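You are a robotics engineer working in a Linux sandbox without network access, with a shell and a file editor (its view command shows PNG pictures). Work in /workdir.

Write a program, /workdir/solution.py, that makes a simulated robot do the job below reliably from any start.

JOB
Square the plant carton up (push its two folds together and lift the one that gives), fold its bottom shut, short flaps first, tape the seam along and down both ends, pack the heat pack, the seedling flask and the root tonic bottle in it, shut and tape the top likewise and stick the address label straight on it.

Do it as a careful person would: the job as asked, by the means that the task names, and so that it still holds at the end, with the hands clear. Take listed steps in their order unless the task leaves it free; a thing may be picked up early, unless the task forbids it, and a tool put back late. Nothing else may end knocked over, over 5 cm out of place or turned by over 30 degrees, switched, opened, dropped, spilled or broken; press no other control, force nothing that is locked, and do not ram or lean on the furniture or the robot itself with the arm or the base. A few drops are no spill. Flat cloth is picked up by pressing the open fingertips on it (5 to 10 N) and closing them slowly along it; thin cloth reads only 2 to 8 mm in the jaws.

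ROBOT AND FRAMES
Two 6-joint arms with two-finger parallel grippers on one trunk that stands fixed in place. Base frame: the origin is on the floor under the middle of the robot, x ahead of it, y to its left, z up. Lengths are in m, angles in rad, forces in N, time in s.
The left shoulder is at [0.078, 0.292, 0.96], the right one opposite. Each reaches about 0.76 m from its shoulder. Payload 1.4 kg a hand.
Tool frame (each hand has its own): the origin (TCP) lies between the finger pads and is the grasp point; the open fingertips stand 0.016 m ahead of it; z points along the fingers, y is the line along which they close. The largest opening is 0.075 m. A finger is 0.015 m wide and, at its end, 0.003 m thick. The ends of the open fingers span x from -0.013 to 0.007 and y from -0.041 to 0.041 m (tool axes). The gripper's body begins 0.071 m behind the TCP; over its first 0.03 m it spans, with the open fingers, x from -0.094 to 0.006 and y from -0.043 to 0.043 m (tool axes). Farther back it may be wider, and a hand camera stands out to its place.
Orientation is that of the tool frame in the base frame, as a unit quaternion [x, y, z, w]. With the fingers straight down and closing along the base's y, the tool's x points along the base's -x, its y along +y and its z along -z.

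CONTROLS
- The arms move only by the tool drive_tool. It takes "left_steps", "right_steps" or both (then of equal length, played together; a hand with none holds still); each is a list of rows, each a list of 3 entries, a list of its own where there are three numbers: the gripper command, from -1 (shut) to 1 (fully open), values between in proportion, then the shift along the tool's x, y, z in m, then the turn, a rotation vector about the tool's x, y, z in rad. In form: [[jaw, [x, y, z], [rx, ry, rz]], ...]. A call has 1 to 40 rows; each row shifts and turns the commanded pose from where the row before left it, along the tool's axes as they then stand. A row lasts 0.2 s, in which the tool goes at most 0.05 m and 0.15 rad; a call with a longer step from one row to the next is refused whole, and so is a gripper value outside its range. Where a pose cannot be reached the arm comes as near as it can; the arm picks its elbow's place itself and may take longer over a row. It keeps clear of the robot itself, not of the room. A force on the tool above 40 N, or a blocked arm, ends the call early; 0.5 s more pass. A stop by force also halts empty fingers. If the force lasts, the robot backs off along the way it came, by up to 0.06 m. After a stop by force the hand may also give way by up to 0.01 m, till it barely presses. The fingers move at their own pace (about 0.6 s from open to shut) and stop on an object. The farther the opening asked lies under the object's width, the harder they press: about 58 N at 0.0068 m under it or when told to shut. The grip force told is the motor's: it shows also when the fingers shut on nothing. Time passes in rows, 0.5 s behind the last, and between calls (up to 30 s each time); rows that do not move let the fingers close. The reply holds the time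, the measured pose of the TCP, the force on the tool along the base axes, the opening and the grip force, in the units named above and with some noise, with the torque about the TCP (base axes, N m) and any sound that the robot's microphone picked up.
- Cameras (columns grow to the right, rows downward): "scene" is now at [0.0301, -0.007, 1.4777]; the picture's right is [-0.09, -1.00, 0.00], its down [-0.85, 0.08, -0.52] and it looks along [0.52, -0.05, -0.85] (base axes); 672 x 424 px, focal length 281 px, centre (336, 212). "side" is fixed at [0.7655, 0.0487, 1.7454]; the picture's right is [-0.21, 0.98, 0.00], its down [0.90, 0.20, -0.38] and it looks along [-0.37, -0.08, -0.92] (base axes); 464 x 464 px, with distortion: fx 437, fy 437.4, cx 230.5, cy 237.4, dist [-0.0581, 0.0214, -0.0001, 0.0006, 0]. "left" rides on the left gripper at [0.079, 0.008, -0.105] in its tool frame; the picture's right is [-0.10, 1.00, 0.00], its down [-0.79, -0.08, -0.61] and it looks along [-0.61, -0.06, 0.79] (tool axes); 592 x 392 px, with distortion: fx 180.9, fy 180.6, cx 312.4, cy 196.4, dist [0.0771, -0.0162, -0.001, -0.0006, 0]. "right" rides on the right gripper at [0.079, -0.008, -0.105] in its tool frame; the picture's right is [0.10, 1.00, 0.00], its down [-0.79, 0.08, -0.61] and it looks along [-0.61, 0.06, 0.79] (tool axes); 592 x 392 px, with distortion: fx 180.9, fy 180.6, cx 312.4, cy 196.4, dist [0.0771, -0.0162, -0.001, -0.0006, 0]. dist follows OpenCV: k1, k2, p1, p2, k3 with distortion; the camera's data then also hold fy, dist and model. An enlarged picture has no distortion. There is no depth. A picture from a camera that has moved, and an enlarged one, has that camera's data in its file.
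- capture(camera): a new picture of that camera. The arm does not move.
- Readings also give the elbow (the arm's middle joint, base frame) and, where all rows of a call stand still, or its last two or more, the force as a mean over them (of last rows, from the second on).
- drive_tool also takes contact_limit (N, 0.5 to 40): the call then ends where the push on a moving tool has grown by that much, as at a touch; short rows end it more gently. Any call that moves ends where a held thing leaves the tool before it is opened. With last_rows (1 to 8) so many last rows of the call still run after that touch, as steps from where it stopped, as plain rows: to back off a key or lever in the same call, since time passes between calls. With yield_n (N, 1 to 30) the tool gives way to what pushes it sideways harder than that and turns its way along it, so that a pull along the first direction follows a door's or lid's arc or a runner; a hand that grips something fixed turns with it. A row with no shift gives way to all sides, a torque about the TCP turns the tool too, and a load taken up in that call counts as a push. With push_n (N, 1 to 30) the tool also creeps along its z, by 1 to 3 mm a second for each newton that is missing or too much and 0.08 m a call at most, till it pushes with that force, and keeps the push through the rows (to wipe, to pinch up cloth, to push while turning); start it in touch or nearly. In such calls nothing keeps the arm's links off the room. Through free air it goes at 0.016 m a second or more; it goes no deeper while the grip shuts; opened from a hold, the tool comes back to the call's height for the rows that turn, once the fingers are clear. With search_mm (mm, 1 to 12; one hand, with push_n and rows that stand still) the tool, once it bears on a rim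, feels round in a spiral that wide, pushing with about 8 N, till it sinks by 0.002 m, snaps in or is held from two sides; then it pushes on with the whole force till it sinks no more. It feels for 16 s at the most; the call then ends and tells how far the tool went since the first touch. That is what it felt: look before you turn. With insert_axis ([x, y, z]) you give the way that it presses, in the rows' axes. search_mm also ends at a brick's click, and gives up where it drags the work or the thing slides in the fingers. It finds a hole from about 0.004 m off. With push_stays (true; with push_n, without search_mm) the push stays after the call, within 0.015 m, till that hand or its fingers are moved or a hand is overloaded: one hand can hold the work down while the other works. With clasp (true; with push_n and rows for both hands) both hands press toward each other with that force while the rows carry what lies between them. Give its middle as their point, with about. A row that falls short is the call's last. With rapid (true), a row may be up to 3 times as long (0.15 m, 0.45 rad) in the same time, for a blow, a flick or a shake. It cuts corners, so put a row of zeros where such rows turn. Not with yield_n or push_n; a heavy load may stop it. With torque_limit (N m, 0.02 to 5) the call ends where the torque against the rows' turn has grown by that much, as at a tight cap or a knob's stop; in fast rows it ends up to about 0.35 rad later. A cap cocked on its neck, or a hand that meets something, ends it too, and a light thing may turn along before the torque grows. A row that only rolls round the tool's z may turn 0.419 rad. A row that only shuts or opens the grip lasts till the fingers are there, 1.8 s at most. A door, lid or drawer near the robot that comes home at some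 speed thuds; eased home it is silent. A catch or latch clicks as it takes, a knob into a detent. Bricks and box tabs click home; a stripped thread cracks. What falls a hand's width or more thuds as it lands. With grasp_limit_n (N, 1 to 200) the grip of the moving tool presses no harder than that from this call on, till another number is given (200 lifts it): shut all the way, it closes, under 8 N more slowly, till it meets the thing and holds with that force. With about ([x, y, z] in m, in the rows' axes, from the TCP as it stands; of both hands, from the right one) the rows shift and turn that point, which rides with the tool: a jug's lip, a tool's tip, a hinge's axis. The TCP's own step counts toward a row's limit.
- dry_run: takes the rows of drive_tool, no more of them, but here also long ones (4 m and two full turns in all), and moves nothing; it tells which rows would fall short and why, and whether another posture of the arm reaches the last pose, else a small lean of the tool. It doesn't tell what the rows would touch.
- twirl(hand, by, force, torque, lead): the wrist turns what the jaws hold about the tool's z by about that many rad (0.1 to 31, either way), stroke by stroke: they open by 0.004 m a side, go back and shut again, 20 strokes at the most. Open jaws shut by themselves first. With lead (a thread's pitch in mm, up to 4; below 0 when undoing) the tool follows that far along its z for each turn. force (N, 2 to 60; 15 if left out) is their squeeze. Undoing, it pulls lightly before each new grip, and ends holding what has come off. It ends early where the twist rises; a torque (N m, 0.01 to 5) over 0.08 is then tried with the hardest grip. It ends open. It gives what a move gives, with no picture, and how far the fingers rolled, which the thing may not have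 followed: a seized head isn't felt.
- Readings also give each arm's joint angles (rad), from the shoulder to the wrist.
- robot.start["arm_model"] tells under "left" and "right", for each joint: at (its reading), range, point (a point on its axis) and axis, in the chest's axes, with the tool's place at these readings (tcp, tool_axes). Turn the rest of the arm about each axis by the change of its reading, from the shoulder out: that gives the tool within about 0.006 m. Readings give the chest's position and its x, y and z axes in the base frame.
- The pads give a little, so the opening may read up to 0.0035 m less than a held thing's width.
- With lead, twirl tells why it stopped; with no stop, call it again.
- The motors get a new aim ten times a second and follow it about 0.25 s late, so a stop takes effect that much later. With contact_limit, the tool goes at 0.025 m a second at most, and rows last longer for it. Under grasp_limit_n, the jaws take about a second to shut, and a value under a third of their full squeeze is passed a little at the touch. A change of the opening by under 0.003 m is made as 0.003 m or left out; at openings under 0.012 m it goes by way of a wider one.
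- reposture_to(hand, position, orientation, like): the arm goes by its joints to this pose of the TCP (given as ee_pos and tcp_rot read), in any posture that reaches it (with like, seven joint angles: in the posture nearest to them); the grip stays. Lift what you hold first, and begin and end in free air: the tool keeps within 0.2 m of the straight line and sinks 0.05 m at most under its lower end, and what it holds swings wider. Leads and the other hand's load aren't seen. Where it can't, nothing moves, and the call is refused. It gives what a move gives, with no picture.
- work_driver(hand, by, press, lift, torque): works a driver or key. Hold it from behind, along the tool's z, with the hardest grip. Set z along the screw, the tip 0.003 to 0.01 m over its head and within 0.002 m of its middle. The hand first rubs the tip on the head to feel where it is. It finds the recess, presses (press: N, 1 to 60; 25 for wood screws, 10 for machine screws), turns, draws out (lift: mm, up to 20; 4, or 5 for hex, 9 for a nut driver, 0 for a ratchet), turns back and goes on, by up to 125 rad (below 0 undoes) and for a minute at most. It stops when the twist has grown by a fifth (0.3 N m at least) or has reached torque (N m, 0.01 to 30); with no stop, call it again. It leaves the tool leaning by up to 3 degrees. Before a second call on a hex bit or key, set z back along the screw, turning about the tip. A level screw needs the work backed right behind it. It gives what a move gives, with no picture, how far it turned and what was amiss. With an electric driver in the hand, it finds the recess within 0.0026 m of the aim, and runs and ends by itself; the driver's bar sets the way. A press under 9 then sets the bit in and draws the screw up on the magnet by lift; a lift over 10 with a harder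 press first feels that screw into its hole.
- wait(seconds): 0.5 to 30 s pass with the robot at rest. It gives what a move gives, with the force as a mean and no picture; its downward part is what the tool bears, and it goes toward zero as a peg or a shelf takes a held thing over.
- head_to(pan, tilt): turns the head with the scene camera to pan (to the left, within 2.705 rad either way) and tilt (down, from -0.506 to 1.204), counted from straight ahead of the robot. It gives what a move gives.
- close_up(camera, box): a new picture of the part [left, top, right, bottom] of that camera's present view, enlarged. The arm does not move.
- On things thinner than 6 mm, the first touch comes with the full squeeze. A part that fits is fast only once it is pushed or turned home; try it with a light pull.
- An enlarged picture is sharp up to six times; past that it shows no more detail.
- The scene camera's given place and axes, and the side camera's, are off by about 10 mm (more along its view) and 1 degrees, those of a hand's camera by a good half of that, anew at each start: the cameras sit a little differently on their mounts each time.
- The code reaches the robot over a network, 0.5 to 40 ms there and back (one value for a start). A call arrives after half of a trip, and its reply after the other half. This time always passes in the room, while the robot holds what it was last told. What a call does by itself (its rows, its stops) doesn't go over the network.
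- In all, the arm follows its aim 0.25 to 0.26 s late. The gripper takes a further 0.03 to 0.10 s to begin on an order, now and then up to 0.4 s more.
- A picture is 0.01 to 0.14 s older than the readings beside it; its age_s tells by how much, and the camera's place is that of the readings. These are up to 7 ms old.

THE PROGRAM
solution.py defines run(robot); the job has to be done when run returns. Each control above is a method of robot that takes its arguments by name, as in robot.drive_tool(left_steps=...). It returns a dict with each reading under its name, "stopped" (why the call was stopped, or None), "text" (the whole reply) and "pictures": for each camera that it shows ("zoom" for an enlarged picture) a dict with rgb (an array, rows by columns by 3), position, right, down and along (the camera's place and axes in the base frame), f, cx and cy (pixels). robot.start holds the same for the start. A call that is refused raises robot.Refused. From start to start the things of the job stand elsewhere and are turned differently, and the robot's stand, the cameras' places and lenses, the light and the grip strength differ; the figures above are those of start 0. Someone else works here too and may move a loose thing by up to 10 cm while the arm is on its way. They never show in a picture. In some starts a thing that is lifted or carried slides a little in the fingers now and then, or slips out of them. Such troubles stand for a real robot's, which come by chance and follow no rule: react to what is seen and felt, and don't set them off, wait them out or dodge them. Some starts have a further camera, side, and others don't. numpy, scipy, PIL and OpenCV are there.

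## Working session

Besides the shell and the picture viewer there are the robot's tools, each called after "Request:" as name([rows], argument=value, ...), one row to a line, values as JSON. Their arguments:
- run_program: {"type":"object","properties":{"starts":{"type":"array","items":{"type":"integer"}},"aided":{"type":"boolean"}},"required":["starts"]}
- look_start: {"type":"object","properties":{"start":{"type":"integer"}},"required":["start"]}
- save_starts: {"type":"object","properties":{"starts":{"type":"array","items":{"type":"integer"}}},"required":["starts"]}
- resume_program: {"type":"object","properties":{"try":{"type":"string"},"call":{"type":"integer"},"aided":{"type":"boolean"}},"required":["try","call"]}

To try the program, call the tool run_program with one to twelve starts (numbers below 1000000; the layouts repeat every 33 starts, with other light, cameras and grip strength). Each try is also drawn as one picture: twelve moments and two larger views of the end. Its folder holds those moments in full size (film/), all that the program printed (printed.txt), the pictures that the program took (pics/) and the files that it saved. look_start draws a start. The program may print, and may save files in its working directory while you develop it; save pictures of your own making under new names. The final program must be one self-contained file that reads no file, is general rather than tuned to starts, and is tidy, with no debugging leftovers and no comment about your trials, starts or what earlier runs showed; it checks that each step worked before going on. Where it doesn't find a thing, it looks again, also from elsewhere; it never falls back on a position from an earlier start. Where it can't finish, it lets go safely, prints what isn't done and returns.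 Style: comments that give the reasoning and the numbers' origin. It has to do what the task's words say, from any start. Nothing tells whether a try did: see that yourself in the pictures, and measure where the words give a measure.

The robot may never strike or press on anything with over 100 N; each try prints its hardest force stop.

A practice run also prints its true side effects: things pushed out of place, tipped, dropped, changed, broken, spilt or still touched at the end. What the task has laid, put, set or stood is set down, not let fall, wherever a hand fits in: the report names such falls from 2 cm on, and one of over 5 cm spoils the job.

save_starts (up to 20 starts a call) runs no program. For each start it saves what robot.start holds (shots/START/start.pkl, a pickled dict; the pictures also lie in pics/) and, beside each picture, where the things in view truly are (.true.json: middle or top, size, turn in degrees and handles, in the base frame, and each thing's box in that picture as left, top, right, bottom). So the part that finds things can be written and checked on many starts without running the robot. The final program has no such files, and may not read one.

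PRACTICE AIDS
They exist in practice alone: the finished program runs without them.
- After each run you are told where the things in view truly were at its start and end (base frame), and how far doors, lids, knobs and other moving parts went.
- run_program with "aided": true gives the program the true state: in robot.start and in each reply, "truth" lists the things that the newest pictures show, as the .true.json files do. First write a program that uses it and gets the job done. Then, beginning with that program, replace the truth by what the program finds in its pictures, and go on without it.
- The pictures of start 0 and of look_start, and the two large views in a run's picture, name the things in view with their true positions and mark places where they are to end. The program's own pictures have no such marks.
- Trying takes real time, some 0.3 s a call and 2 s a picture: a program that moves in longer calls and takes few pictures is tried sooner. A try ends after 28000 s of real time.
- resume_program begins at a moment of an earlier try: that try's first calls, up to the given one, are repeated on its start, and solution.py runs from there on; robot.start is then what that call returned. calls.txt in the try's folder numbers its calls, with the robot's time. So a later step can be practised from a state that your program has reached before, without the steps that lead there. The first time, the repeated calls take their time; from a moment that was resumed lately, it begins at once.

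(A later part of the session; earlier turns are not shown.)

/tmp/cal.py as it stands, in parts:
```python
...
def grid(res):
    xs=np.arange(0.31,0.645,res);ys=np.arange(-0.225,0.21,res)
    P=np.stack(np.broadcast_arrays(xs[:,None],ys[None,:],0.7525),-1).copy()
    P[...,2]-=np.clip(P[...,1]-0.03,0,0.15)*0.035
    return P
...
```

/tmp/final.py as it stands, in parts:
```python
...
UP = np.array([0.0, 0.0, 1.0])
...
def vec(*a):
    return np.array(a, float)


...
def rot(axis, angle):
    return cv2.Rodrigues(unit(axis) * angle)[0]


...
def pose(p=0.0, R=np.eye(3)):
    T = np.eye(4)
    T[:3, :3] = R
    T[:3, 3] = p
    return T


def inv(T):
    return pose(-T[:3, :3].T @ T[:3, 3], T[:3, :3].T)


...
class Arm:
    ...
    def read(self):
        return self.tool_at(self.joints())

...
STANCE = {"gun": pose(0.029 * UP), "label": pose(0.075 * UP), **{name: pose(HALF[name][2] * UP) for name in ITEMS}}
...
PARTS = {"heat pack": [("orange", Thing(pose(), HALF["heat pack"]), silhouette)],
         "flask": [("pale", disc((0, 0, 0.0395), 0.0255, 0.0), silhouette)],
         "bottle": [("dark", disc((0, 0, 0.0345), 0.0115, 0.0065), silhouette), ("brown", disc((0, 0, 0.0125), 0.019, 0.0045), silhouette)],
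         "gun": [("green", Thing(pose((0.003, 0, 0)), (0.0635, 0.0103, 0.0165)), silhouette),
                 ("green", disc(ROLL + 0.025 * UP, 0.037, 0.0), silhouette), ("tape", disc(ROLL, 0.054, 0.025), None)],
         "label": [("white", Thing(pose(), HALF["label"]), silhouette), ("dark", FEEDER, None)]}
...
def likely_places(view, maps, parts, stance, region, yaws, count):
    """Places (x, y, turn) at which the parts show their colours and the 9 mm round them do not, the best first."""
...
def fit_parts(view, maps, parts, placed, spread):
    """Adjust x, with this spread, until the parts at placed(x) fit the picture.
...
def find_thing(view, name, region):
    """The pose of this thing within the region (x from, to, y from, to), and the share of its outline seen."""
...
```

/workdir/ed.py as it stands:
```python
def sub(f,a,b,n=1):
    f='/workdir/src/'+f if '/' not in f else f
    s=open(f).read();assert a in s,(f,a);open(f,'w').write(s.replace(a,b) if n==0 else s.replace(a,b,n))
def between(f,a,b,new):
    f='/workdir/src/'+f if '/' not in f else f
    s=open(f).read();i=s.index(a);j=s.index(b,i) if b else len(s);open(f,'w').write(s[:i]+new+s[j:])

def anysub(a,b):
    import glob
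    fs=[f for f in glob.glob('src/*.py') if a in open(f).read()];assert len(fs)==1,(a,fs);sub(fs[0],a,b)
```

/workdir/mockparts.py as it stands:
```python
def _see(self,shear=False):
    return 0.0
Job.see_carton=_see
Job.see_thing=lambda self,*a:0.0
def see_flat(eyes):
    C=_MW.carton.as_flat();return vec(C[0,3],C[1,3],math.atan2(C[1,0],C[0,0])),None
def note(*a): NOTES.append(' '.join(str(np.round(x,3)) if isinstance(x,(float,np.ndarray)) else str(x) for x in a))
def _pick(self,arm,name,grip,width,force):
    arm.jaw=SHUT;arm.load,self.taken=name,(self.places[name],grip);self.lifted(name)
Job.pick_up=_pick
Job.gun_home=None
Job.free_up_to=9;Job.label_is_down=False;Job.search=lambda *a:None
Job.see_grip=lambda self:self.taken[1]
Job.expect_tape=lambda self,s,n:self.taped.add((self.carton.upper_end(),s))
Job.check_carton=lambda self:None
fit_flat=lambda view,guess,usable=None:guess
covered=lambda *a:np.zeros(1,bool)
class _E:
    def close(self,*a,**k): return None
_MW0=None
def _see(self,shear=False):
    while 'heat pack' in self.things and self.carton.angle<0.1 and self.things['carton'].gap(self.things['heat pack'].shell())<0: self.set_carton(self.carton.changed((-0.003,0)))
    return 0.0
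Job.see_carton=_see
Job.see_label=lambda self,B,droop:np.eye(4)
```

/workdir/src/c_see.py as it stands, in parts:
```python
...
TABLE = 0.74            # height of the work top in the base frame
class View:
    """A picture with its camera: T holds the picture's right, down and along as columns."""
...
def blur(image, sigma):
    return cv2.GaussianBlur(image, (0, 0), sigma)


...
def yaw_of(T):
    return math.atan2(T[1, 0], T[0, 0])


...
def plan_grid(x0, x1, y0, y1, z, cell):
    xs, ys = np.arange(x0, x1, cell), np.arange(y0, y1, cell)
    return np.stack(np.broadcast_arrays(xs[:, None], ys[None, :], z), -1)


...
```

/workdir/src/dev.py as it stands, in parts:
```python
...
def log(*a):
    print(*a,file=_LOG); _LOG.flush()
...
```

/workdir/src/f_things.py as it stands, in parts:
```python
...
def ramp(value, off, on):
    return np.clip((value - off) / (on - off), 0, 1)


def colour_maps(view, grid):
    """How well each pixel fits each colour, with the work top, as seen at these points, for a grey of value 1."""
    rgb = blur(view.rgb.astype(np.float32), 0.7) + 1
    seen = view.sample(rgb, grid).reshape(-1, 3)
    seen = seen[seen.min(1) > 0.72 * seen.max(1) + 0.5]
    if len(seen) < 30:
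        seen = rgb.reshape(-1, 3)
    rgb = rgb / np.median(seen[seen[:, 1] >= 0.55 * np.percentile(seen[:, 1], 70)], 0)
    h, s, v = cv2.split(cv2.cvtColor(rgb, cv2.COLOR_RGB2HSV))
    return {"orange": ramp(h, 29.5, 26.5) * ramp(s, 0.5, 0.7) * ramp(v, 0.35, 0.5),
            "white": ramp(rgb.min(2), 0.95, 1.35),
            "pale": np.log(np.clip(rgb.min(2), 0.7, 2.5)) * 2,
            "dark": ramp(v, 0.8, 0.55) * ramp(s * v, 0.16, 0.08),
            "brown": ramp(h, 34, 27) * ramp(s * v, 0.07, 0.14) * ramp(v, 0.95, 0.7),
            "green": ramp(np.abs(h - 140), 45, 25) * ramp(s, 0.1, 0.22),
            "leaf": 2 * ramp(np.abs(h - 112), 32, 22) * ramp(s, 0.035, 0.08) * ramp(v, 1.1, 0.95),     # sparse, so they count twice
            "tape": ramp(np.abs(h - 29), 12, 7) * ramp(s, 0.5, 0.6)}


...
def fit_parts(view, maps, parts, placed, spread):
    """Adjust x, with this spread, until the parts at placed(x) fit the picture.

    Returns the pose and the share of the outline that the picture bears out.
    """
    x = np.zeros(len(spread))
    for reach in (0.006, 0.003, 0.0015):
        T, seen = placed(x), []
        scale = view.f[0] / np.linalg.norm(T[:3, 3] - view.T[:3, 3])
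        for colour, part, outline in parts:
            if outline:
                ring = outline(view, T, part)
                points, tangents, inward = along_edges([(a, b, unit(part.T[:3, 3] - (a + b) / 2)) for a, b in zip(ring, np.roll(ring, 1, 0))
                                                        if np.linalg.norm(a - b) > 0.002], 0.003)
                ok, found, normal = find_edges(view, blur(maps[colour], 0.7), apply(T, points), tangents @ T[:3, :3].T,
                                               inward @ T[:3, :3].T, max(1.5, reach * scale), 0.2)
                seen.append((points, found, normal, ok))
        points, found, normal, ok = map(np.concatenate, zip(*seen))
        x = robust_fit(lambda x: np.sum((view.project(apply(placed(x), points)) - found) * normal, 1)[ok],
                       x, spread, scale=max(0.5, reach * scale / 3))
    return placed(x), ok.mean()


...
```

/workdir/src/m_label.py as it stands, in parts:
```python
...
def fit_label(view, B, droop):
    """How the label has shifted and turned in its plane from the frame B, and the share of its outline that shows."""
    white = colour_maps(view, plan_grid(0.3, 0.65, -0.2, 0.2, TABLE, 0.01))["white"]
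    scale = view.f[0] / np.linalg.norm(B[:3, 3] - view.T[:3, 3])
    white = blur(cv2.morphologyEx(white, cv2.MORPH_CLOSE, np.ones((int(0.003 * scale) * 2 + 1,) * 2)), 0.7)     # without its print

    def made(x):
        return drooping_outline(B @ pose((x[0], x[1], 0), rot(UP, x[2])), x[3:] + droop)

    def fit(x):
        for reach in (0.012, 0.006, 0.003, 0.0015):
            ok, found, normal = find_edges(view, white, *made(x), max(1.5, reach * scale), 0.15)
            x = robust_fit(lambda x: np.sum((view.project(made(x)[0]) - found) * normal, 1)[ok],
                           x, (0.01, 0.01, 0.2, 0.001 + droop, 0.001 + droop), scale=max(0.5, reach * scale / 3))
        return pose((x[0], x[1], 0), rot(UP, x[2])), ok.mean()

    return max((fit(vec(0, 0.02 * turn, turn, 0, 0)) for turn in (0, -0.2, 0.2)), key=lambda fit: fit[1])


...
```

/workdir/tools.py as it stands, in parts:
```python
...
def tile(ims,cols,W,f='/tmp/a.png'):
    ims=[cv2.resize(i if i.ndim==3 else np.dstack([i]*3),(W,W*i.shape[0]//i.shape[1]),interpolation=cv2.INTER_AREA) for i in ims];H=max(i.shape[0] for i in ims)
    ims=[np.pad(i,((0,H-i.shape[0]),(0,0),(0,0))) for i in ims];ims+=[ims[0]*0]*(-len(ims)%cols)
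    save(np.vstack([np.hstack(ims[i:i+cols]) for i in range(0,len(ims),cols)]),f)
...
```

View /tmp/a.png

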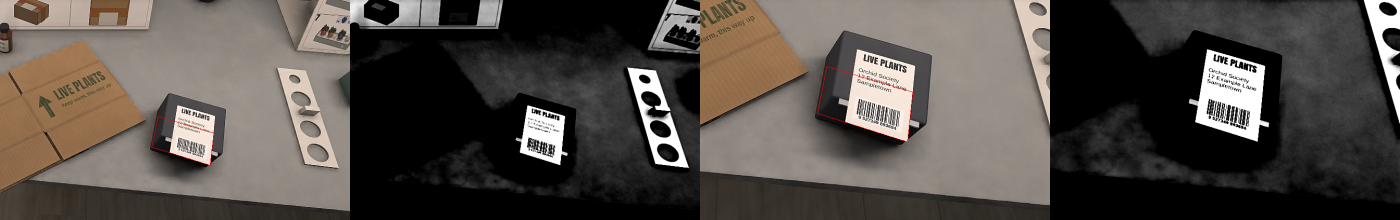

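```bash
cd /workdir && python3 - <<'E'
exec(open('ed.py').read())
sub('f_things.py','''    return {"orange": ramp(h, 29.5, 26.5) * ramp(s, 0.5, 0.7) * ramp(v, 0.35, 0.5),
            "white": ramp(rgb.min(2), 0.95, 1.35),
''','''    stroke = np.ones((int(0.003 * view.scale(grid.mean((0, 1)))) * 2 + 1,) * 2)       # as wide as print, which is wiped out
    return {"orange": ramp(h, 29.5, 26.5) * ramp(s, 0.5, 0.7) * ramp(v, 0.35, 0.5),
            "white": cv2.morphologyEx(ramp(rgb.min(2), 0.95, 1.35), cv2.MORPH_CLOSE, stroke),
''')
sub('f_things.py','scale = view.f[0] / np.linalg.norm(T[:3, 3] - view.T[:3, 3])','scale = view.scale(T[:3, 3])')
sub('m_label.py','''    white = colour_maps(view, plan_grid(0.3, 0.65, -0.2, 0.2, TABLE, 0.01))["white"]
    scale = view.f[0] / np.linalg.norm(B[:3, 3] - view.T[:3, 3])
    white = blur(cv2.morphologyEx(white, cv2.MORPH_CLOSE, np.ones((int(0.003 * scale) * 2 + 1,) * 2)), 0.7)     # without its print
''','''    white, scale = blur(colour_maps(view, plan_grid(0.3, 0.65, -0.2, 0.2, TABLE, 0.01))["white"], 0.7), view.scale(B[:3, 3])
''')
E
grep -n "view.f\[0\]\|self.f\[0\]" src/*.py; sed -n '/^class View/,/^class Eyes/p' src/c_see.py
```

```text
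src/dev.py:57:    if (r[1]<0.75 or view.f[0]<200 or has_fallen(r[0])) and _NV[0]<40:
src/f_carton.py:93:            cv2.circle(mask, (int(uv[0]), int(uv[1])), int(view.f[0] * (r + margin) / d), 1, -1)
class View:
    """A picture with its camera: T holds the picture's right, down and along as columns."""

    def __init__(self, picture, T=None):
        self.rgb = picture["rgb"]
        if T is None:
            u, _, vt = np.linalg.svd(np.column_stack([picture["right"], picture["down"], picture["along"]]))
            T = pose(picture["position"], u @ vt)
        self.T = T
        self.f = vec(picture["f"], picture.get("fy", picture["f"]))
        self.c = vec(picture["cx"], picture["cy"]) - 0.5
        self.dist = np.array(picture["dist"], float) if picture.get("dist") is not None else None
        self.size = vec(self.rgb.shape[1], self.rgb.shape[0])

    def project(self, points, T=None):
        p = apply(inv(self.T if T is None else T), points)
        n = p[..., :2] / np.maximum(p[..., 2:], 1e-3)
        if self.dist is not None:
            k1, k2, p1, p2, _ = self.dist
            x, y = n[..., 0], n[..., 1]
            r2 = np.minimum(x * x + y * y, 4.0)
            k = 1 + k1 * r2 + k2 * r2 * r2
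            n = np.stack([x * k + 2 * p1 * x * y + p2 * (r2 + 2 * x * x),
                          y * k + p1 * (r2 + 2 * y * y) + 2 * p2 * x * y], -1)
        return n * self.f + self.c

    def sample(self, image, points):
        """The image (this view's size) looked up at a grid of points in the base frame."""
        uv = self.project(points).astype(np.float32)
        return cv2.remap(image, uv[..., 0], uv[..., 1], cv2.INTER_LINEAR)

    def box_round(self, points, margin=0.1):
        uv = self.project(points)
        low, high = uv.min(0), uv.max(0)
        pad = margin * (high - low).max()
        return [*np.maximum(low - pad, 0), *np.minimum(high + pad, self.size)]


def blur(image, sigma):
    return cv2.GaussianBlur(image, (0, 0), sigma)


def hsv_of(rgb):
    """Hue (degrees), saturation and value (0 to 1) once the grey of the work top is made neutral."""
    f = blur(rgb.astype(np.float32), 0.8) / 255
    top, low = f.max(2), f.min(2)
    grey = f[(top - low < 0.25 * top) & (top > 0.3) & (top < 0.9)]
    if len(grey) > 500:
        tint = np.median(grey, 0)
        f = f * (tint.mean() / tint).astype(np.float32)
    return cv2.split(cv2.cvtColor(f, cv2.COLOR_RGB2HSV))


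def warmth(rgb):
    """Red less blue: high on lit card, low on the work top, the print, shadows and the robot."""
    f = rgb.astype(np.float32)
    return f[..., 0] - f[..., 2]


def along_edges(edges, spacing=0.008):
    """Sample points, tangents and inward directions of edges given as (from, to, inward)."""
    points, tangents, inward = [], [], []
    for a, b, inside in edges:
        a, b = np.asarray(a, float), np.asarray(b, float)
        n = max(2, int(np.linalg.norm(b - a) / spacing))
        points += [a + (b - a) * (i + 0.5) / n for i in range(n)]
        tangents += [unit(b - a)] * n
        inward += [np.asarray(inside, float)] * n
    return np.array(points), np.array(tangents), np.array(inward)


def find_edges(view, image, points, tangents, inward, reach, least, usable=None):
    """For each model point, the nearest strong step of the image across its edge, rising inward.

    Returns which points found one, where (pixels), and the edge's normal in the picture.
    """
    uv = view.project(points)
    t = view.project(points + 1e-3 * tangents) - uv
    t /= np.maximum(np.linalg.norm(t, axis=1, keepdims=True), 1e-9)
    normal = np.column_stack([-t[:, 1], t[:, 0]])
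    normal *= np.where(np.sum((view.project(points + 1e-3 * inward) - uv) * normal, 1) < 0, -1, 1)[:, None]
    s = np.arange(-reach - 1.5, reach + 1.51, 0.5)
    grid = (uv[:, None] + s[None, :, None] * normal[:, None]).astype(np.float32)
    profile = sum(cv2.remap(image, *np.moveaxis(grid + k * t[:, None].astype(np.float32), 2, 0), cv2.INTER_LINEAR)
                  for k in (-1, 0, 1)) / 3
    rise = profile[:, 4:] - profile[:, :-4]
    s = s[2:-2]
    best = np.argmax((rise * (1 - 0.5 * (s / (reach + 0.5)) ** 2))[:, 1:-1], 1) + 1
    rows = np.arange(len(uv))
    a, b, c = rise[rows, best - 1], rise[rows, best], rise[rows, best + 1]
    peak = s[best] + 0.25 * np.clip((a - c) / np.minimum(a - 2 * b + c, -1e-6), -1, 1)
    found = uv + peak[:, None] * normal
    ok = (b > least) & np.all((grid[:, [0, -1]] > 1) & (grid[:, [0, -1]] < view.size - 2), (1, 2))
    if usable is not None:
        ok &= cv2.remap(usable.astype(np.uint8), *np.moveaxis(grid, 2, 0), cv2.INTER_NEAREST).min(1) > 0
    return ok, found, normal


def robust_fit(residual, x, sigma, rounds=3, scale=0.7):
    """Gauss-Newton on residual(x) in pixels with Cauchy weights; sigma is each unknown's spread about 0."""
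    x, sigma = np.array(x, float), np.asarray(sigma, float)
    for _ in range(rounds):
        r = residual(x)
        J = np.column_stack([(residual(x + e) - r) / 1e-5 for e in np.eye(len(x)) * 1e-5])
        for _ in range(4):
            w = 1 / (1 + (r / scale) ** 2) / scale ** 2
            step = -np.linalg.solve(J.T @ (J * w[:, None]) + np.diag(sigma ** -2), J.T @ (w * r) + x / sigma ** 2)
            x, r = x + step, r + J @ step
    return x


def nudged(T, x):
    """T shifted by x[:3] and turned by x[3:6] in its own axes."""
    return T @ pose(x[:3], cv2.Rodrigues(np.array(x[3:6], float))[0])


def flat_pose(x, y, yaw, z=TABLE):
    return pose((x, y, z), rot(UP, yaw))


def yaw_of(T):
    return math.atan2(T[1, 0], T[0, 0])


# ---------------------------------------------------------- the flat carton
# Measured on the carton: inside 0.22 x 0.15, walls 0.111 high, flaps 0.075, board 0.0035 thick.
# Flat, its frame has x toward the top flaps (the printed arrow), y to the left and z = 0 on the work top.

LENGTH, WIDTH, HEIGHT, FLAP, BOARD = 0.22, 0.15, 0.111, 0.0755, 0.0035
FLAT_HALF = ((HEIGHT + 2 * FLAP) / 2, (LENGTH + WIDTH) / 2)
FLAT_TOP = 0.0125


def flat_edges():
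    """Edges of the upper layer and of the printed arrow, with the side on which the lit card lies."""
    z, h = FLAT_TOP, FLAT_HALF[0]
    edges = []
    for s in (1, -1):
        edges += [((s * h, -0.180, z), (s * h, 0.030, z), -s * EX),
                  ((s * 0.060, -0.182, z), (s * 0.128, -0.182, z), EY),
                  ((s * 0.060, 0.032, z), (s * 0.126, 0.032, z), -EY),
                  ((s * 0.060, 0.039, z - 0.0005), (s * 0.124, 0.039, z - 0.0005), EY),
                  ((s * 0.060, 0.182, 0.0075), (s * 0.124, 0.182, 0.0075), -EY),
                  ((-0.029, s * 0.0056, z), (0.003, s * 0.0056, z), s * EY),
                  ((0.0065, s * 0.0164, z), (0.032, s * 0.001, z), s * EY)]
    edges += [((-0.05, -0.185, z), (0.05, -0.185, z), EY)]
    return along_edges(edges, 0.006)


def card_mask(view):
    h, s, v = hsv_of(view.rgb)
    return ((h > 18) & (h < 42) & (s > 0.30) & (s < 0.72) & (v > 0.22)).astype(np.float32)


def plan_grid(x0, x1, y0, y1, z, cell):
    xs, ys = np.arange(x0, x1, cell), np.arange(y0, y1, cell)
    return np.stack(np.broadcast_arrays(xs[:, None], ys[None, :], z), -1)


def find_rectangle(mask, grid, half, yaws, rim):
    """Where in a plan view a rectangle is fullest and the rim round it emptiest: (x, y, turn), fill less rim."""
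    cell = grid[1, 0, 0] - grid[0, 0, 0]
    k = np.arange(-math.ceil((math.hypot(*half) + rim) / cell), math.ceil((math.hypot(*half) + rim) / cell) + 1) * cell
    best = (None, -1.0)
    for yaw in yaws:
        c, s = math.cos(yaw), math.sin(yaw)
        out = np.maximum(np.abs(c * k[:, None] + s * k) - half[0], np.abs(c * k - s * k[:, None]) - half[1])
        inside = np.clip(0.5 - out / cell, 0, 1)
        ring = np.clip(0.5 - (out - rim) / cell, 0, 1) - inside
        score = cv2.filter2D(mask, -1, inside / inside.sum() - ring / ring.sum(), borderType=cv2.BORDER_CONSTANT)
        row, col = np.unravel_index(np.argmax(score), score.shape)
        if score[row, col] > best[1]:
            best = (vec(*grid[row, col, :2], yaw), score[row, col])
    return best


def find_flat(view):
    """The card-coloured patch of the flat carton's size, or None."""
    grid = plan_grid(0.15, 0.80, -0.45, 0.50, TABLE + FLAT_TOP, 0.003)
    place, score = find_rectangle(view.sample(card_mask(view), grid), grid, FLAT_HALF, np.radians(np.arange(-60, 61, 2)),
                                  0.03)
    return place if score > 0.7 else None


def fit_flat(view, guess, usable=None):
    """x, y and turn of the flat carton from its edges."""
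    points, tangents, inward = flat_edges()
    image, x = blur(warmth(view.rgb), 0.8), np.zeros(3)
    for reach in (14, 7, 3):
        C = flat_pose(*(guess + x))
        ok, found, normal = find_edges(view, image, apply(C, points), tangents @ C[:3, :3].T, inward @ C[:3, :3].T,
                                       reach, 8, usable)
        x = robust_fit(lambda x: np.sum((view.project(apply(flat_pose(*(guess + x)), points)) - found) * normal, 1)[ok],
                       x, (0.05, 0.05, 0.3), scale=reach / 4)
    return guess + x
```

```bash
cd /workdir && python3 - <<'E'
exec(open('ed.py').read())
sub('c_see.py','''    def sample(self, image, points):''','''    def scale(self, point):
        """Pixels to a metre there."""
        return self.f[0] / np.linalg.norm(point - self.T[:3, 3])

    def sample(self, image, points):''')
E
cat > exp/l2.py <<'E'
exec(open('tools.py').read())
import pickle,glob,re
note=lambda *a:None
def lv(f):
    d,name,region,r,old,t=pickle.load(open(f,'rb'));v=View.__new__(View);v.__dict__=d;return v,name,region,r,old,t
for f in sorted(glob.glob('runs/151_start267/v_*'))[:6]:
    v,name,region,r,old,t=lv(f);r=find_thing(v,name,region);print(r[0][:2,3],'%.2f %.2f'%(yaw_of(r[0]),r[1]),end=';')
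print()
for f in sorted(glob.glob('runs/1[345][0-9]_*/v_*labe.pkl')):
    v,name,region,r,old,t=lv(f)
    if v.f[0]>200 or old is None or r[1]<0.6: continue
    m=colour_maps(v,plan_grid(*(np.asarray(region)+vec(-1,1,-1,1)*0.03),TABLE,0.005))
    P=find_thing(v,name,region)[0]
    F,sh=fit_parts(v,m,PARTS['label'],lambda x:P@pose(x[:3],rot(UP,x[3])),(0.01,0.01,0.01,0.1))
    n=int(f.split('v_')[1][:3]);log=open(f.split('/v_')[0]+'/log.txt').read()
    g=[(int(a),b) for a,b in re.findall(r'\[(\d+)\] label \[(.*?)\]',log) if int(a)>n];plan=re.findall(r'label plan \S+ \[(.*?)\]',log)
    d=lambda T:'%5.1f %5.1f %5.1f'%tuple(1000*(inv(old)@T)[:3,3])
    print(f[5:8],f.split('start')[1][:3],n,'plane',d(P)[:11],'| free',d(F),'%.2f'%sh,'| held',' '.join('%5.1f'%(1000*float(x)) for x in g[0][1].split()) if g else '-', ''.join(plan[-1].split()))
E
python3 exp/l2.py
```

```text
[ 0.3946 -0.286 ] 1.32 0.40;[ 0.3946 -0.2859] 1.32 0.39;[0.7438 0.1298] 0.18 0.41;[0.7572 0.1322] 0.18 0.35;[0.5946 0.6523] 1.20 0.46;[0.5952 0.6519] 1.24 0.33;
135 207 804 plane  -6.7  -1.5 | free  -3.7   0.9  -4.2 1.00 | held   6.3   6.0 55.15.90.
136 236 732 plane  -5.1  -0.1 | free  -2.4  -1.3  -2.4 1.00 | held   1.5   1.8 35.0.-90.
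136 239 765 plane -10.9  -1.1 | free   1.4   2.7  -8.1 1.00 | held   3.1   3.7 25.0.90.
136 240 834 plane  -3.4  -3.1 | free   0.8   0.4  -2.5 0.94 | held   2.1   5.1 25.30.90.
136 241 729 plane  -2.0  -3.0 | free  -0.7  -2.6  -1.1 1.00 | held  -2.8   2.2 35.0.90.
140 242 761 plane  -3.5  -3.3 | free   0.4  -2.0  -2.4 1.00 | held   1.0  -3.7 25.0.90.
140 243 790 plane  -1.6  -3.2 | free   2.4  -1.9  -2.4 1.00 | held  -0.2   2.4 25.0.90.
140 244 867 plane  -5.8  -2.2 | free  -2.1  -1.0  -2.3 1.00 | held   6.0  -0.0 25.0.90.
140 246 121 plane  -2.5  -3.1 | free   0.1  -2.6  -1.5 1.00 | held  -6.4   0.6 25.0.90.
140 248 793 plane  -0.4  -1.5 | free   2.5  -0.7  -2.3 1.00 | held  -1.1  -1.3 35.0.90.
140 250 769 plane  -2.8  -0.6 | free  -0.9   0.1  -1.2 1.00 | held  -1.4   0.7 25.0.90.
140 251 868 plane   0.6  -5.9 | free   4.7  -4.7  -2.7 1.00 | held  -3.8  -3.9 25.0.90.
140 252 774 plane  -2.8  -2.9 | free  -0.8  -1.8  -2.8 0.98 | held  -0.9   0.8 55.0.90.
148 253 764 plane  -1.6  -0.4 | free   0.1   0.3  -1.0 1.00 | held  -5.3  -0.2 25.0.90.
148 258 904 plane  -8.0  -2.5 | free   1.8   0.2  -6.4 1.00 | held   0.2   2.2 25.0.90.
148 259 950 plane   1.3  -1.3 | free   0.3  -1.7   0.6 1.00 | held   0.7  -4.4 25.0.90.
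148 260 790 plane  -2.6  -1.5 | free   4.0  -0.0  -4.8 0.98 | held   0.9  -2.2 25.0.90.
148 262 846 plane   0.0  -2.5 | free   1.9  -1.9  -1.0 1.00 | held  -2.1  -1.8 25.0.90.
151 264 56 plane  -7.8  -2.6 | free  -1.0   0.0  -5.8 1.00 | held - 35.0.90.
151 269 57 plane  -9.1   5.6 | free  -5.4   4.1  -2.8 0.98 | held - 35.0.-90.
```

```bash
cd /workdir && cat > /tmp/l3.py <<'E'
exec(open('tools.py').read())
import pickle,glob
def lv(f):
    d,name,region,r,old,t=pickle.load(open(f,'rb'));v=View.__new__(View);v.__dict__=d;return v,name,region,r,old,t
v,name,region,r,old,t=lv('runs/151_start267/v_051_labe.pkl')
m=colour_maps(v,plan_grid(*(np.asarray(region)+vec(-1,1,-1,1)*0.03),TABLE,0.005))
for parts in (PARTS['label'],PARTS['label'][:1],PARTS['label'][1:]):
  print([(y,)+tuple(np.round([*p[0][:2],p[1]],3).tolist()) for y in(-15,30,75) for p in likely_places(v,m,parts,STANCE['label'],region,np.radians([y]),1)])
tile([np.dstack([np.uint8(255*m[k])]*3) for k in('white','dark')],2,300)
E
python3 /tmp/l3.py
```

```text
[(-15, 0.415, -0.31, 0.682), (30, 0.376, -0.304, 0.556), (75, 0.391, -0.301, 0.849)]
[(-15, 0.412, -0.31, 0.783), (30, 0.409, -0.31, 0.471), (75, 0.391, -0.298, 0.502)]
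[(-15, 0.373, -0.271, 0.362), (30, 0.373, -0.307, 0.23), (75, 0.391, -0.304, 0.363)]
```

View /tmp/a.png

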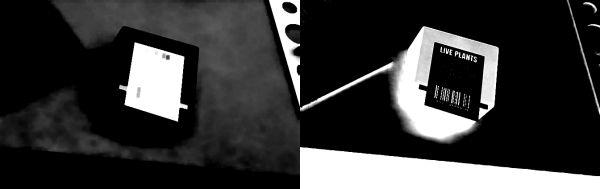

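```bash
cd /workdir && cat src/m_label.py && cat exp/l2.py && cat exp/lab.py
```

```text
# ------------------------------------------------------------------ the label
# It overhangs its feeder by 0.024 m, sticks at a touch, and bends across its length in thirds. The leaflet shows
# it at mid-length of one long flap, which it all but fills.

LABEL_BEND, LABEL_HELD = 0.038, 0.013       # from its free end to the first bend, and to the fingertips
LABEL_DROOP = rad(10)                       # at each bend, when it is held by one end
LABEL_PLACE = pose((0, 0.036, 0))           # in the seam's frame


def end_grip(skew, roll):
    """The tool in the frame of the label's held third, which lies at its first bend."""
    return tip_pose(vec(LABEL_HELD - LABEL_BEND, 0, 0), pointing(skew, 0, roll), TIP_MIDDLE)


def label_grip(slope, skew, roll):
    """In the label's frame: the tool that holds its end bent up by slope, the fingers askew by skew."""
    return pose((LABEL_BEND - HALF["label"][0], 0, 0), rot(EY, slope)) @ end_grip(skew, roll)


def drooping_outline(B, bends):
    """Points, tangents and inward directions round the label whose held third lies in the frame B."""
    spine = np.cumsum([-LABEL_BEND * EX] + [LABEL_BEND * rot(EY, a) @ EX for a in np.cumsum((0, *bends))], 0)
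    ring = apply(B, np.vstack([spine + HALF["label"][1] * EY, spine[::-1] - HALF["label"][1] * EY]))
    return along_edges([(a, b, ring.mean(0) - (a + b) / 2) for a, b in zip(ring, np.roll(ring, 1, 0))], 0.0045)


def fit_label(view, B, droop):
    """How the label has shifted and turned in its plane from the frame B, and the share of its outline that shows."""
    white, scale = blur(colour_maps(view, plan_grid(0.3, 0.65, -0.2, 0.2, TABLE, 0.01))["white"], 0.7), view.scale(B[:3, 3])

    def made(x):
        return drooping_outline(B @ pose((x[0], x[1], 0), rot(UP, x[2])), x[3:] + droop)

    def fit(x):
        for reach in (0.012, 0.006, 0.003, 0.0015):
            ok, found, normal = find_edges(view, white, *made(x), max(1.5, reach * scale), 0.15)
            x = robust_fit(lambda x: np.sum((view.project(made(x)[0]) - found) * normal, 1)[ok],
                           x, (0.01, 0.01, 0.2, 0.001 + droop, 0.001 + droop), scale=max(0.5, reach * scale / 3))
        return pose((x[0], x[1], 0), rot(UP, x[2])), ok.mean()

    return max((fit(vec(0, 0.02 * turn, turn, 0, 0)) for turn in (0, -0.2, 0.2)), key=lambda fit: fit[1])


def laying_way(skew, roll):
    """In the label's final frame: its far end touches first, and the hand tips up as it sinks, to keep off the carton."""
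    steep = math.asin(0.47 / math.cos(skew))
    return [tip_pose(vec(-0.04 - 0.004 * s, 0, z), rot(EY, rad(10) + s * (steep - rad(10))) @ pointing(skew, 0, roll), TIP_MIDDLE)
            for s, z in ((0, 0.06), (0, 0.04), (0.35, 0.025), (0.75, 0.014), (1, 0.011))]


class Labelling(Packing):
    """The right hand takes the label by its free end, lays it on, and presses it down."""

    def label_way(self, slope, skew, roll):
        """To look from, to come in level with the jaws round the label's end, and to hold it."""
        L, grip = self.places["label"], label_grip(slope, skew, roll)
        level = tip_pose(vec(LABEL_HELD - 0.003 - HALF["label"][0], 0, 0.002), grip[:3, :3], TIP_MIDDLE)
        return [L @ T for T in (shifted(level, (-0.03, 0, 0.025)), shifted(level, (-0.03, 0, 0)), level, grip)]

    def plan_label(self, goal):
        arm, best = self.rig.right, (-1.0, None)
        for hold in [np.radians((slope, skew, roll)) for skew in (0, 15, -15, 30, -30) for slope in (25, 35, 15, 45, 5, 55) for roll in (90, -90)]:
            room = min(*(self.gap(arm, T, ("arm", "label"), 0.03) for T in self.label_way(*hold)),
                       *(self.gap(arm, goal @ T, ("arm", "label", "carton"), 0.0) for T in laying_way(*hold[1:])))
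            best = max(best, (min(room, 0.008), hold), key=lambda b: b[0])
            if room >= 0.008:
                break
        note("label plan", best[0], np.degrees(best[1]))
        return best[1]

    def take_label(self, goal):
        arm = self.rig.right
        arm.jaw, arm.push_at = jaw_for(0.03), TIP_MIDDLE
        self.reach_for("label", arm, lambda: self.label_way(*self.plan_label(goal))[::3])
        self.label_hold = self.plan_label(goal)
        way, back = self.label_way(*self.label_hold), -self.places["label"][:3, 0]
        self.travel(arm, way[0])
        arm.move(way[1])
        arm.settle()
        arm.move(way[2], step=0.008)
        arm.jaw = jaw_for(0.012)
        arm.move(way[3], step=0.005)
        arm.grip(SHUT, 10)
        self.lifted("label")
        arm.load = "label"
        self.held["right"] = placed_balls(inv(label_grip(*self.label_hold)),
                                          np.array([(x, y, -0.3 * (x + 0.02), 0.01) for x in (0, 0.055) for y in (-0.03, 0.03)]))
        arm.move(shifted(way[3], 0.01 * UP + 0.015 * back), shifted(way[3], 0.1 * UP + 0.04 * back), step=0.008)

    def see_label(self, B, droop):
        view = self.eyes.close(corners(B @ pose((LABEL_BEND / 2, 0, 0)), (0.09, 0.08)))
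        shift, share = fit_label(view, B, droop)
        note("label", shift[:2, 3], math.degrees(yaw_of(shift)), "share %.2f" % share)
        return shift if share > SEEN else None

    def stick_label(self):
        """A look at the label in the fingers tells how to aim, for it cannot be moved once it has touched."""
        arm, goal = self.rig.right, seam_frame(self.carton) @ LABEL_PLACE
        if arm.load is None:
            if "label" not in self.places:
                self.search("label")
            self.take_label(goal)
        way, grip = [goal @ T for T in laying_way(*self.label_hold[1:])], end_grip(*self.label_hold[1:])
        self.travel(arm, shifted(way[0], 0.03 * UP))
        self.check_carton()
        arm.move(way[0])
        arm.settle()
        if DEBUG: DEBUG("hover")
        shift = self.see_label(arm.read() @ inv(grip), LABEL_DROOP)
        arm.load, self.held["right"] = None, np.zeros((0, 4))
        if shift is None:
            raise Mishap("the label is not in the jaws")
        way = [T @ inv(grip) @ inv(shift) @ grip for T in way]
        arm.move(way[0])
        arm.settle()
        arm.move(*way[1:], step=0.005)
        arm.grip(jaw_for(0.008))
        back = -goal[:3, 0]
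        arm.move(shifted(way[-1], 0.03 * back), step=0.005)
        arm.move_by(0.03 * back + 0.04 * UP)

    def label_on_carton(self):
        """Its frame there, or None."""
        if "label" in self.places or self.rig.right.load:
            return None
        to_bend = pose((LABEL_BEND - HALF["label"][0], 0, 0))
        B = seam_frame(self.carton) @ LABEL_PLACE @ to_bend
        shift = self.see_label(B, 0.0)
        return None if shift is None else B @ shift @ inv(to_bend)

    def press_label(self):
        """Dab it down all over; a stroke would drag the light carton along."""
        arm, L = self.rig.right, self.label_on_carton()
        if L is None:
            raise Mishap("the label does not show on the carton")
        for opening in (0.0, 0.046):
            arm.jaw, arm.push_at = jaw_for(opening), FINGER_EDGE
            spots = [L @ hold_pose(x, 0, 55) for x in np.linspace(0.048, -0.048, 6)]
            self.travel(arm, shifted(spots[0], 0.025 * UP))
            self.rig.play({arm: [shifted(T, z * UP) for T in spots for z in (0.015, 0.004, 0, 0, 0, 0.004, 0.015)]},
                          {arm: [-force * UP for _ in spots for force in (0, 0, 4, 7, 7, 2, 0)]})
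        arm.move_by(0.03 * UP)
        self.label_is_down = True
exec(open('tools.py').read())
import pickle,glob,re
note=lambda *a:None
def lv(f):
    d,name,region,r,old,t=pickle.load(open(f,'rb'));v=View.__new__(View);v.__dict__=d;return v,name,region,r,old,t
for f in sorted(glob.glob('runs/151_start267/v_*'))[:6]:
    v,name,region,r,old,t=lv(f);r=find_thing(v,name,region);print(r[0][:2,3],'%.2f %.2f'%(yaw_of(r[0]),r[1]),end=';')
print()
for f in sorted(glob.glob('runs/1[345][0-9]_*/v_*labe.pkl')):
    v,name,region,r,old,t=lv(f)
    if v.f[0]>200 or old is None or r[1]<0.6: continue
    m=colour_maps(v,plan_grid(*(np.asarray(region)+vec(-1,1,-1,1)*0.03),TABLE,0.005))
    P=find_thing(v,name,region)[0]
    F,sh=fit_parts(v,m,PARTS['label'],lambda x:P@pose(x[:3],rot(UP,x[3])),(0.01,0.01,0.01,0.1))
    n=int(f.split('v_')[1][:3]);log=open(f.split('/v_')[0]+'/log.txt').read()
    g=[(int(a),b) for a,b in re.findall(r'\[(\d+)\] label \[(.*?)\]',log) if int(a)>n];plan=re.findall(r'label plan \S+ \[(.*?)\]',log)
    d=lambda T:'%5.1f %5.1f %5.1f'%tuple(1000*(inv(old)@T)[:3,3])
    print(f[5:8],f.split('start')[1][:3],n,'plane',d(P)[:11],'| free',d(F),'%.2f'%sh,'| held',' '.join('%5.1f'%(1000*float(x)) for x in g[0][1].split()) if g else '-', ''.join(plan[-1].split()))
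def main(w):
    rig=w.rig
    if not hasattr(w,'next'):
        rig.call("head_to", pan=0.1, tilt=1.0)
        rig.play({arm: arm.arc(PARK[arm.hand]) for arm in rig.arms})
        if not any(calibrate(rig, w.eyes) for _ in range(3)): raise Mishap('cal')
        w.set_carton(lying(flat_pose(*see_flat(w.eyes)[0]), FLAT_ANGLE))
        w.set_table(*find_table(w.eyes.look()))
        log('flat',see_flat(w.eyes)[0],'true',[(k,t.get('centre')) for k,t in truth(rig).items() if k in('plant carton front bottom flap','plant carton front top flap')])
        w.next=0;ckpt(w,'0')
    def lab(tag):
        t=truth(rig).get('address label');log('  L',tag,t and (t['centre'],t['yaw']),'est',w.places.get('label') is not None and w.places['label'][:3,3],'tip',apply(rig.right.read(),TIP_MIDDLE))
    w.search('label');lab('search');L=w.places['label']
    goal=pose((0.445,0.045,TABLE+2*RIM),rot(UP,rad(31)))@LABEL_PLACE
    g=rig.right.grip
    def grip(*a):
        snap(rig,'pre',w.places['label'][:3,3]-0.05*w.places['label'][:3,0],0.06,('scene','right'));lab('pre')
        r=g(*a);log('grip',r,rig.reply['right_gripper_force']);return r
    rig.right.grip=grip
    try: w.take_label(goal)
    finally: del rig.right.grip
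    snap(rig,'up',L[:3,3]+0.04*UP,0.12,('scene','right'));lab('up')
```

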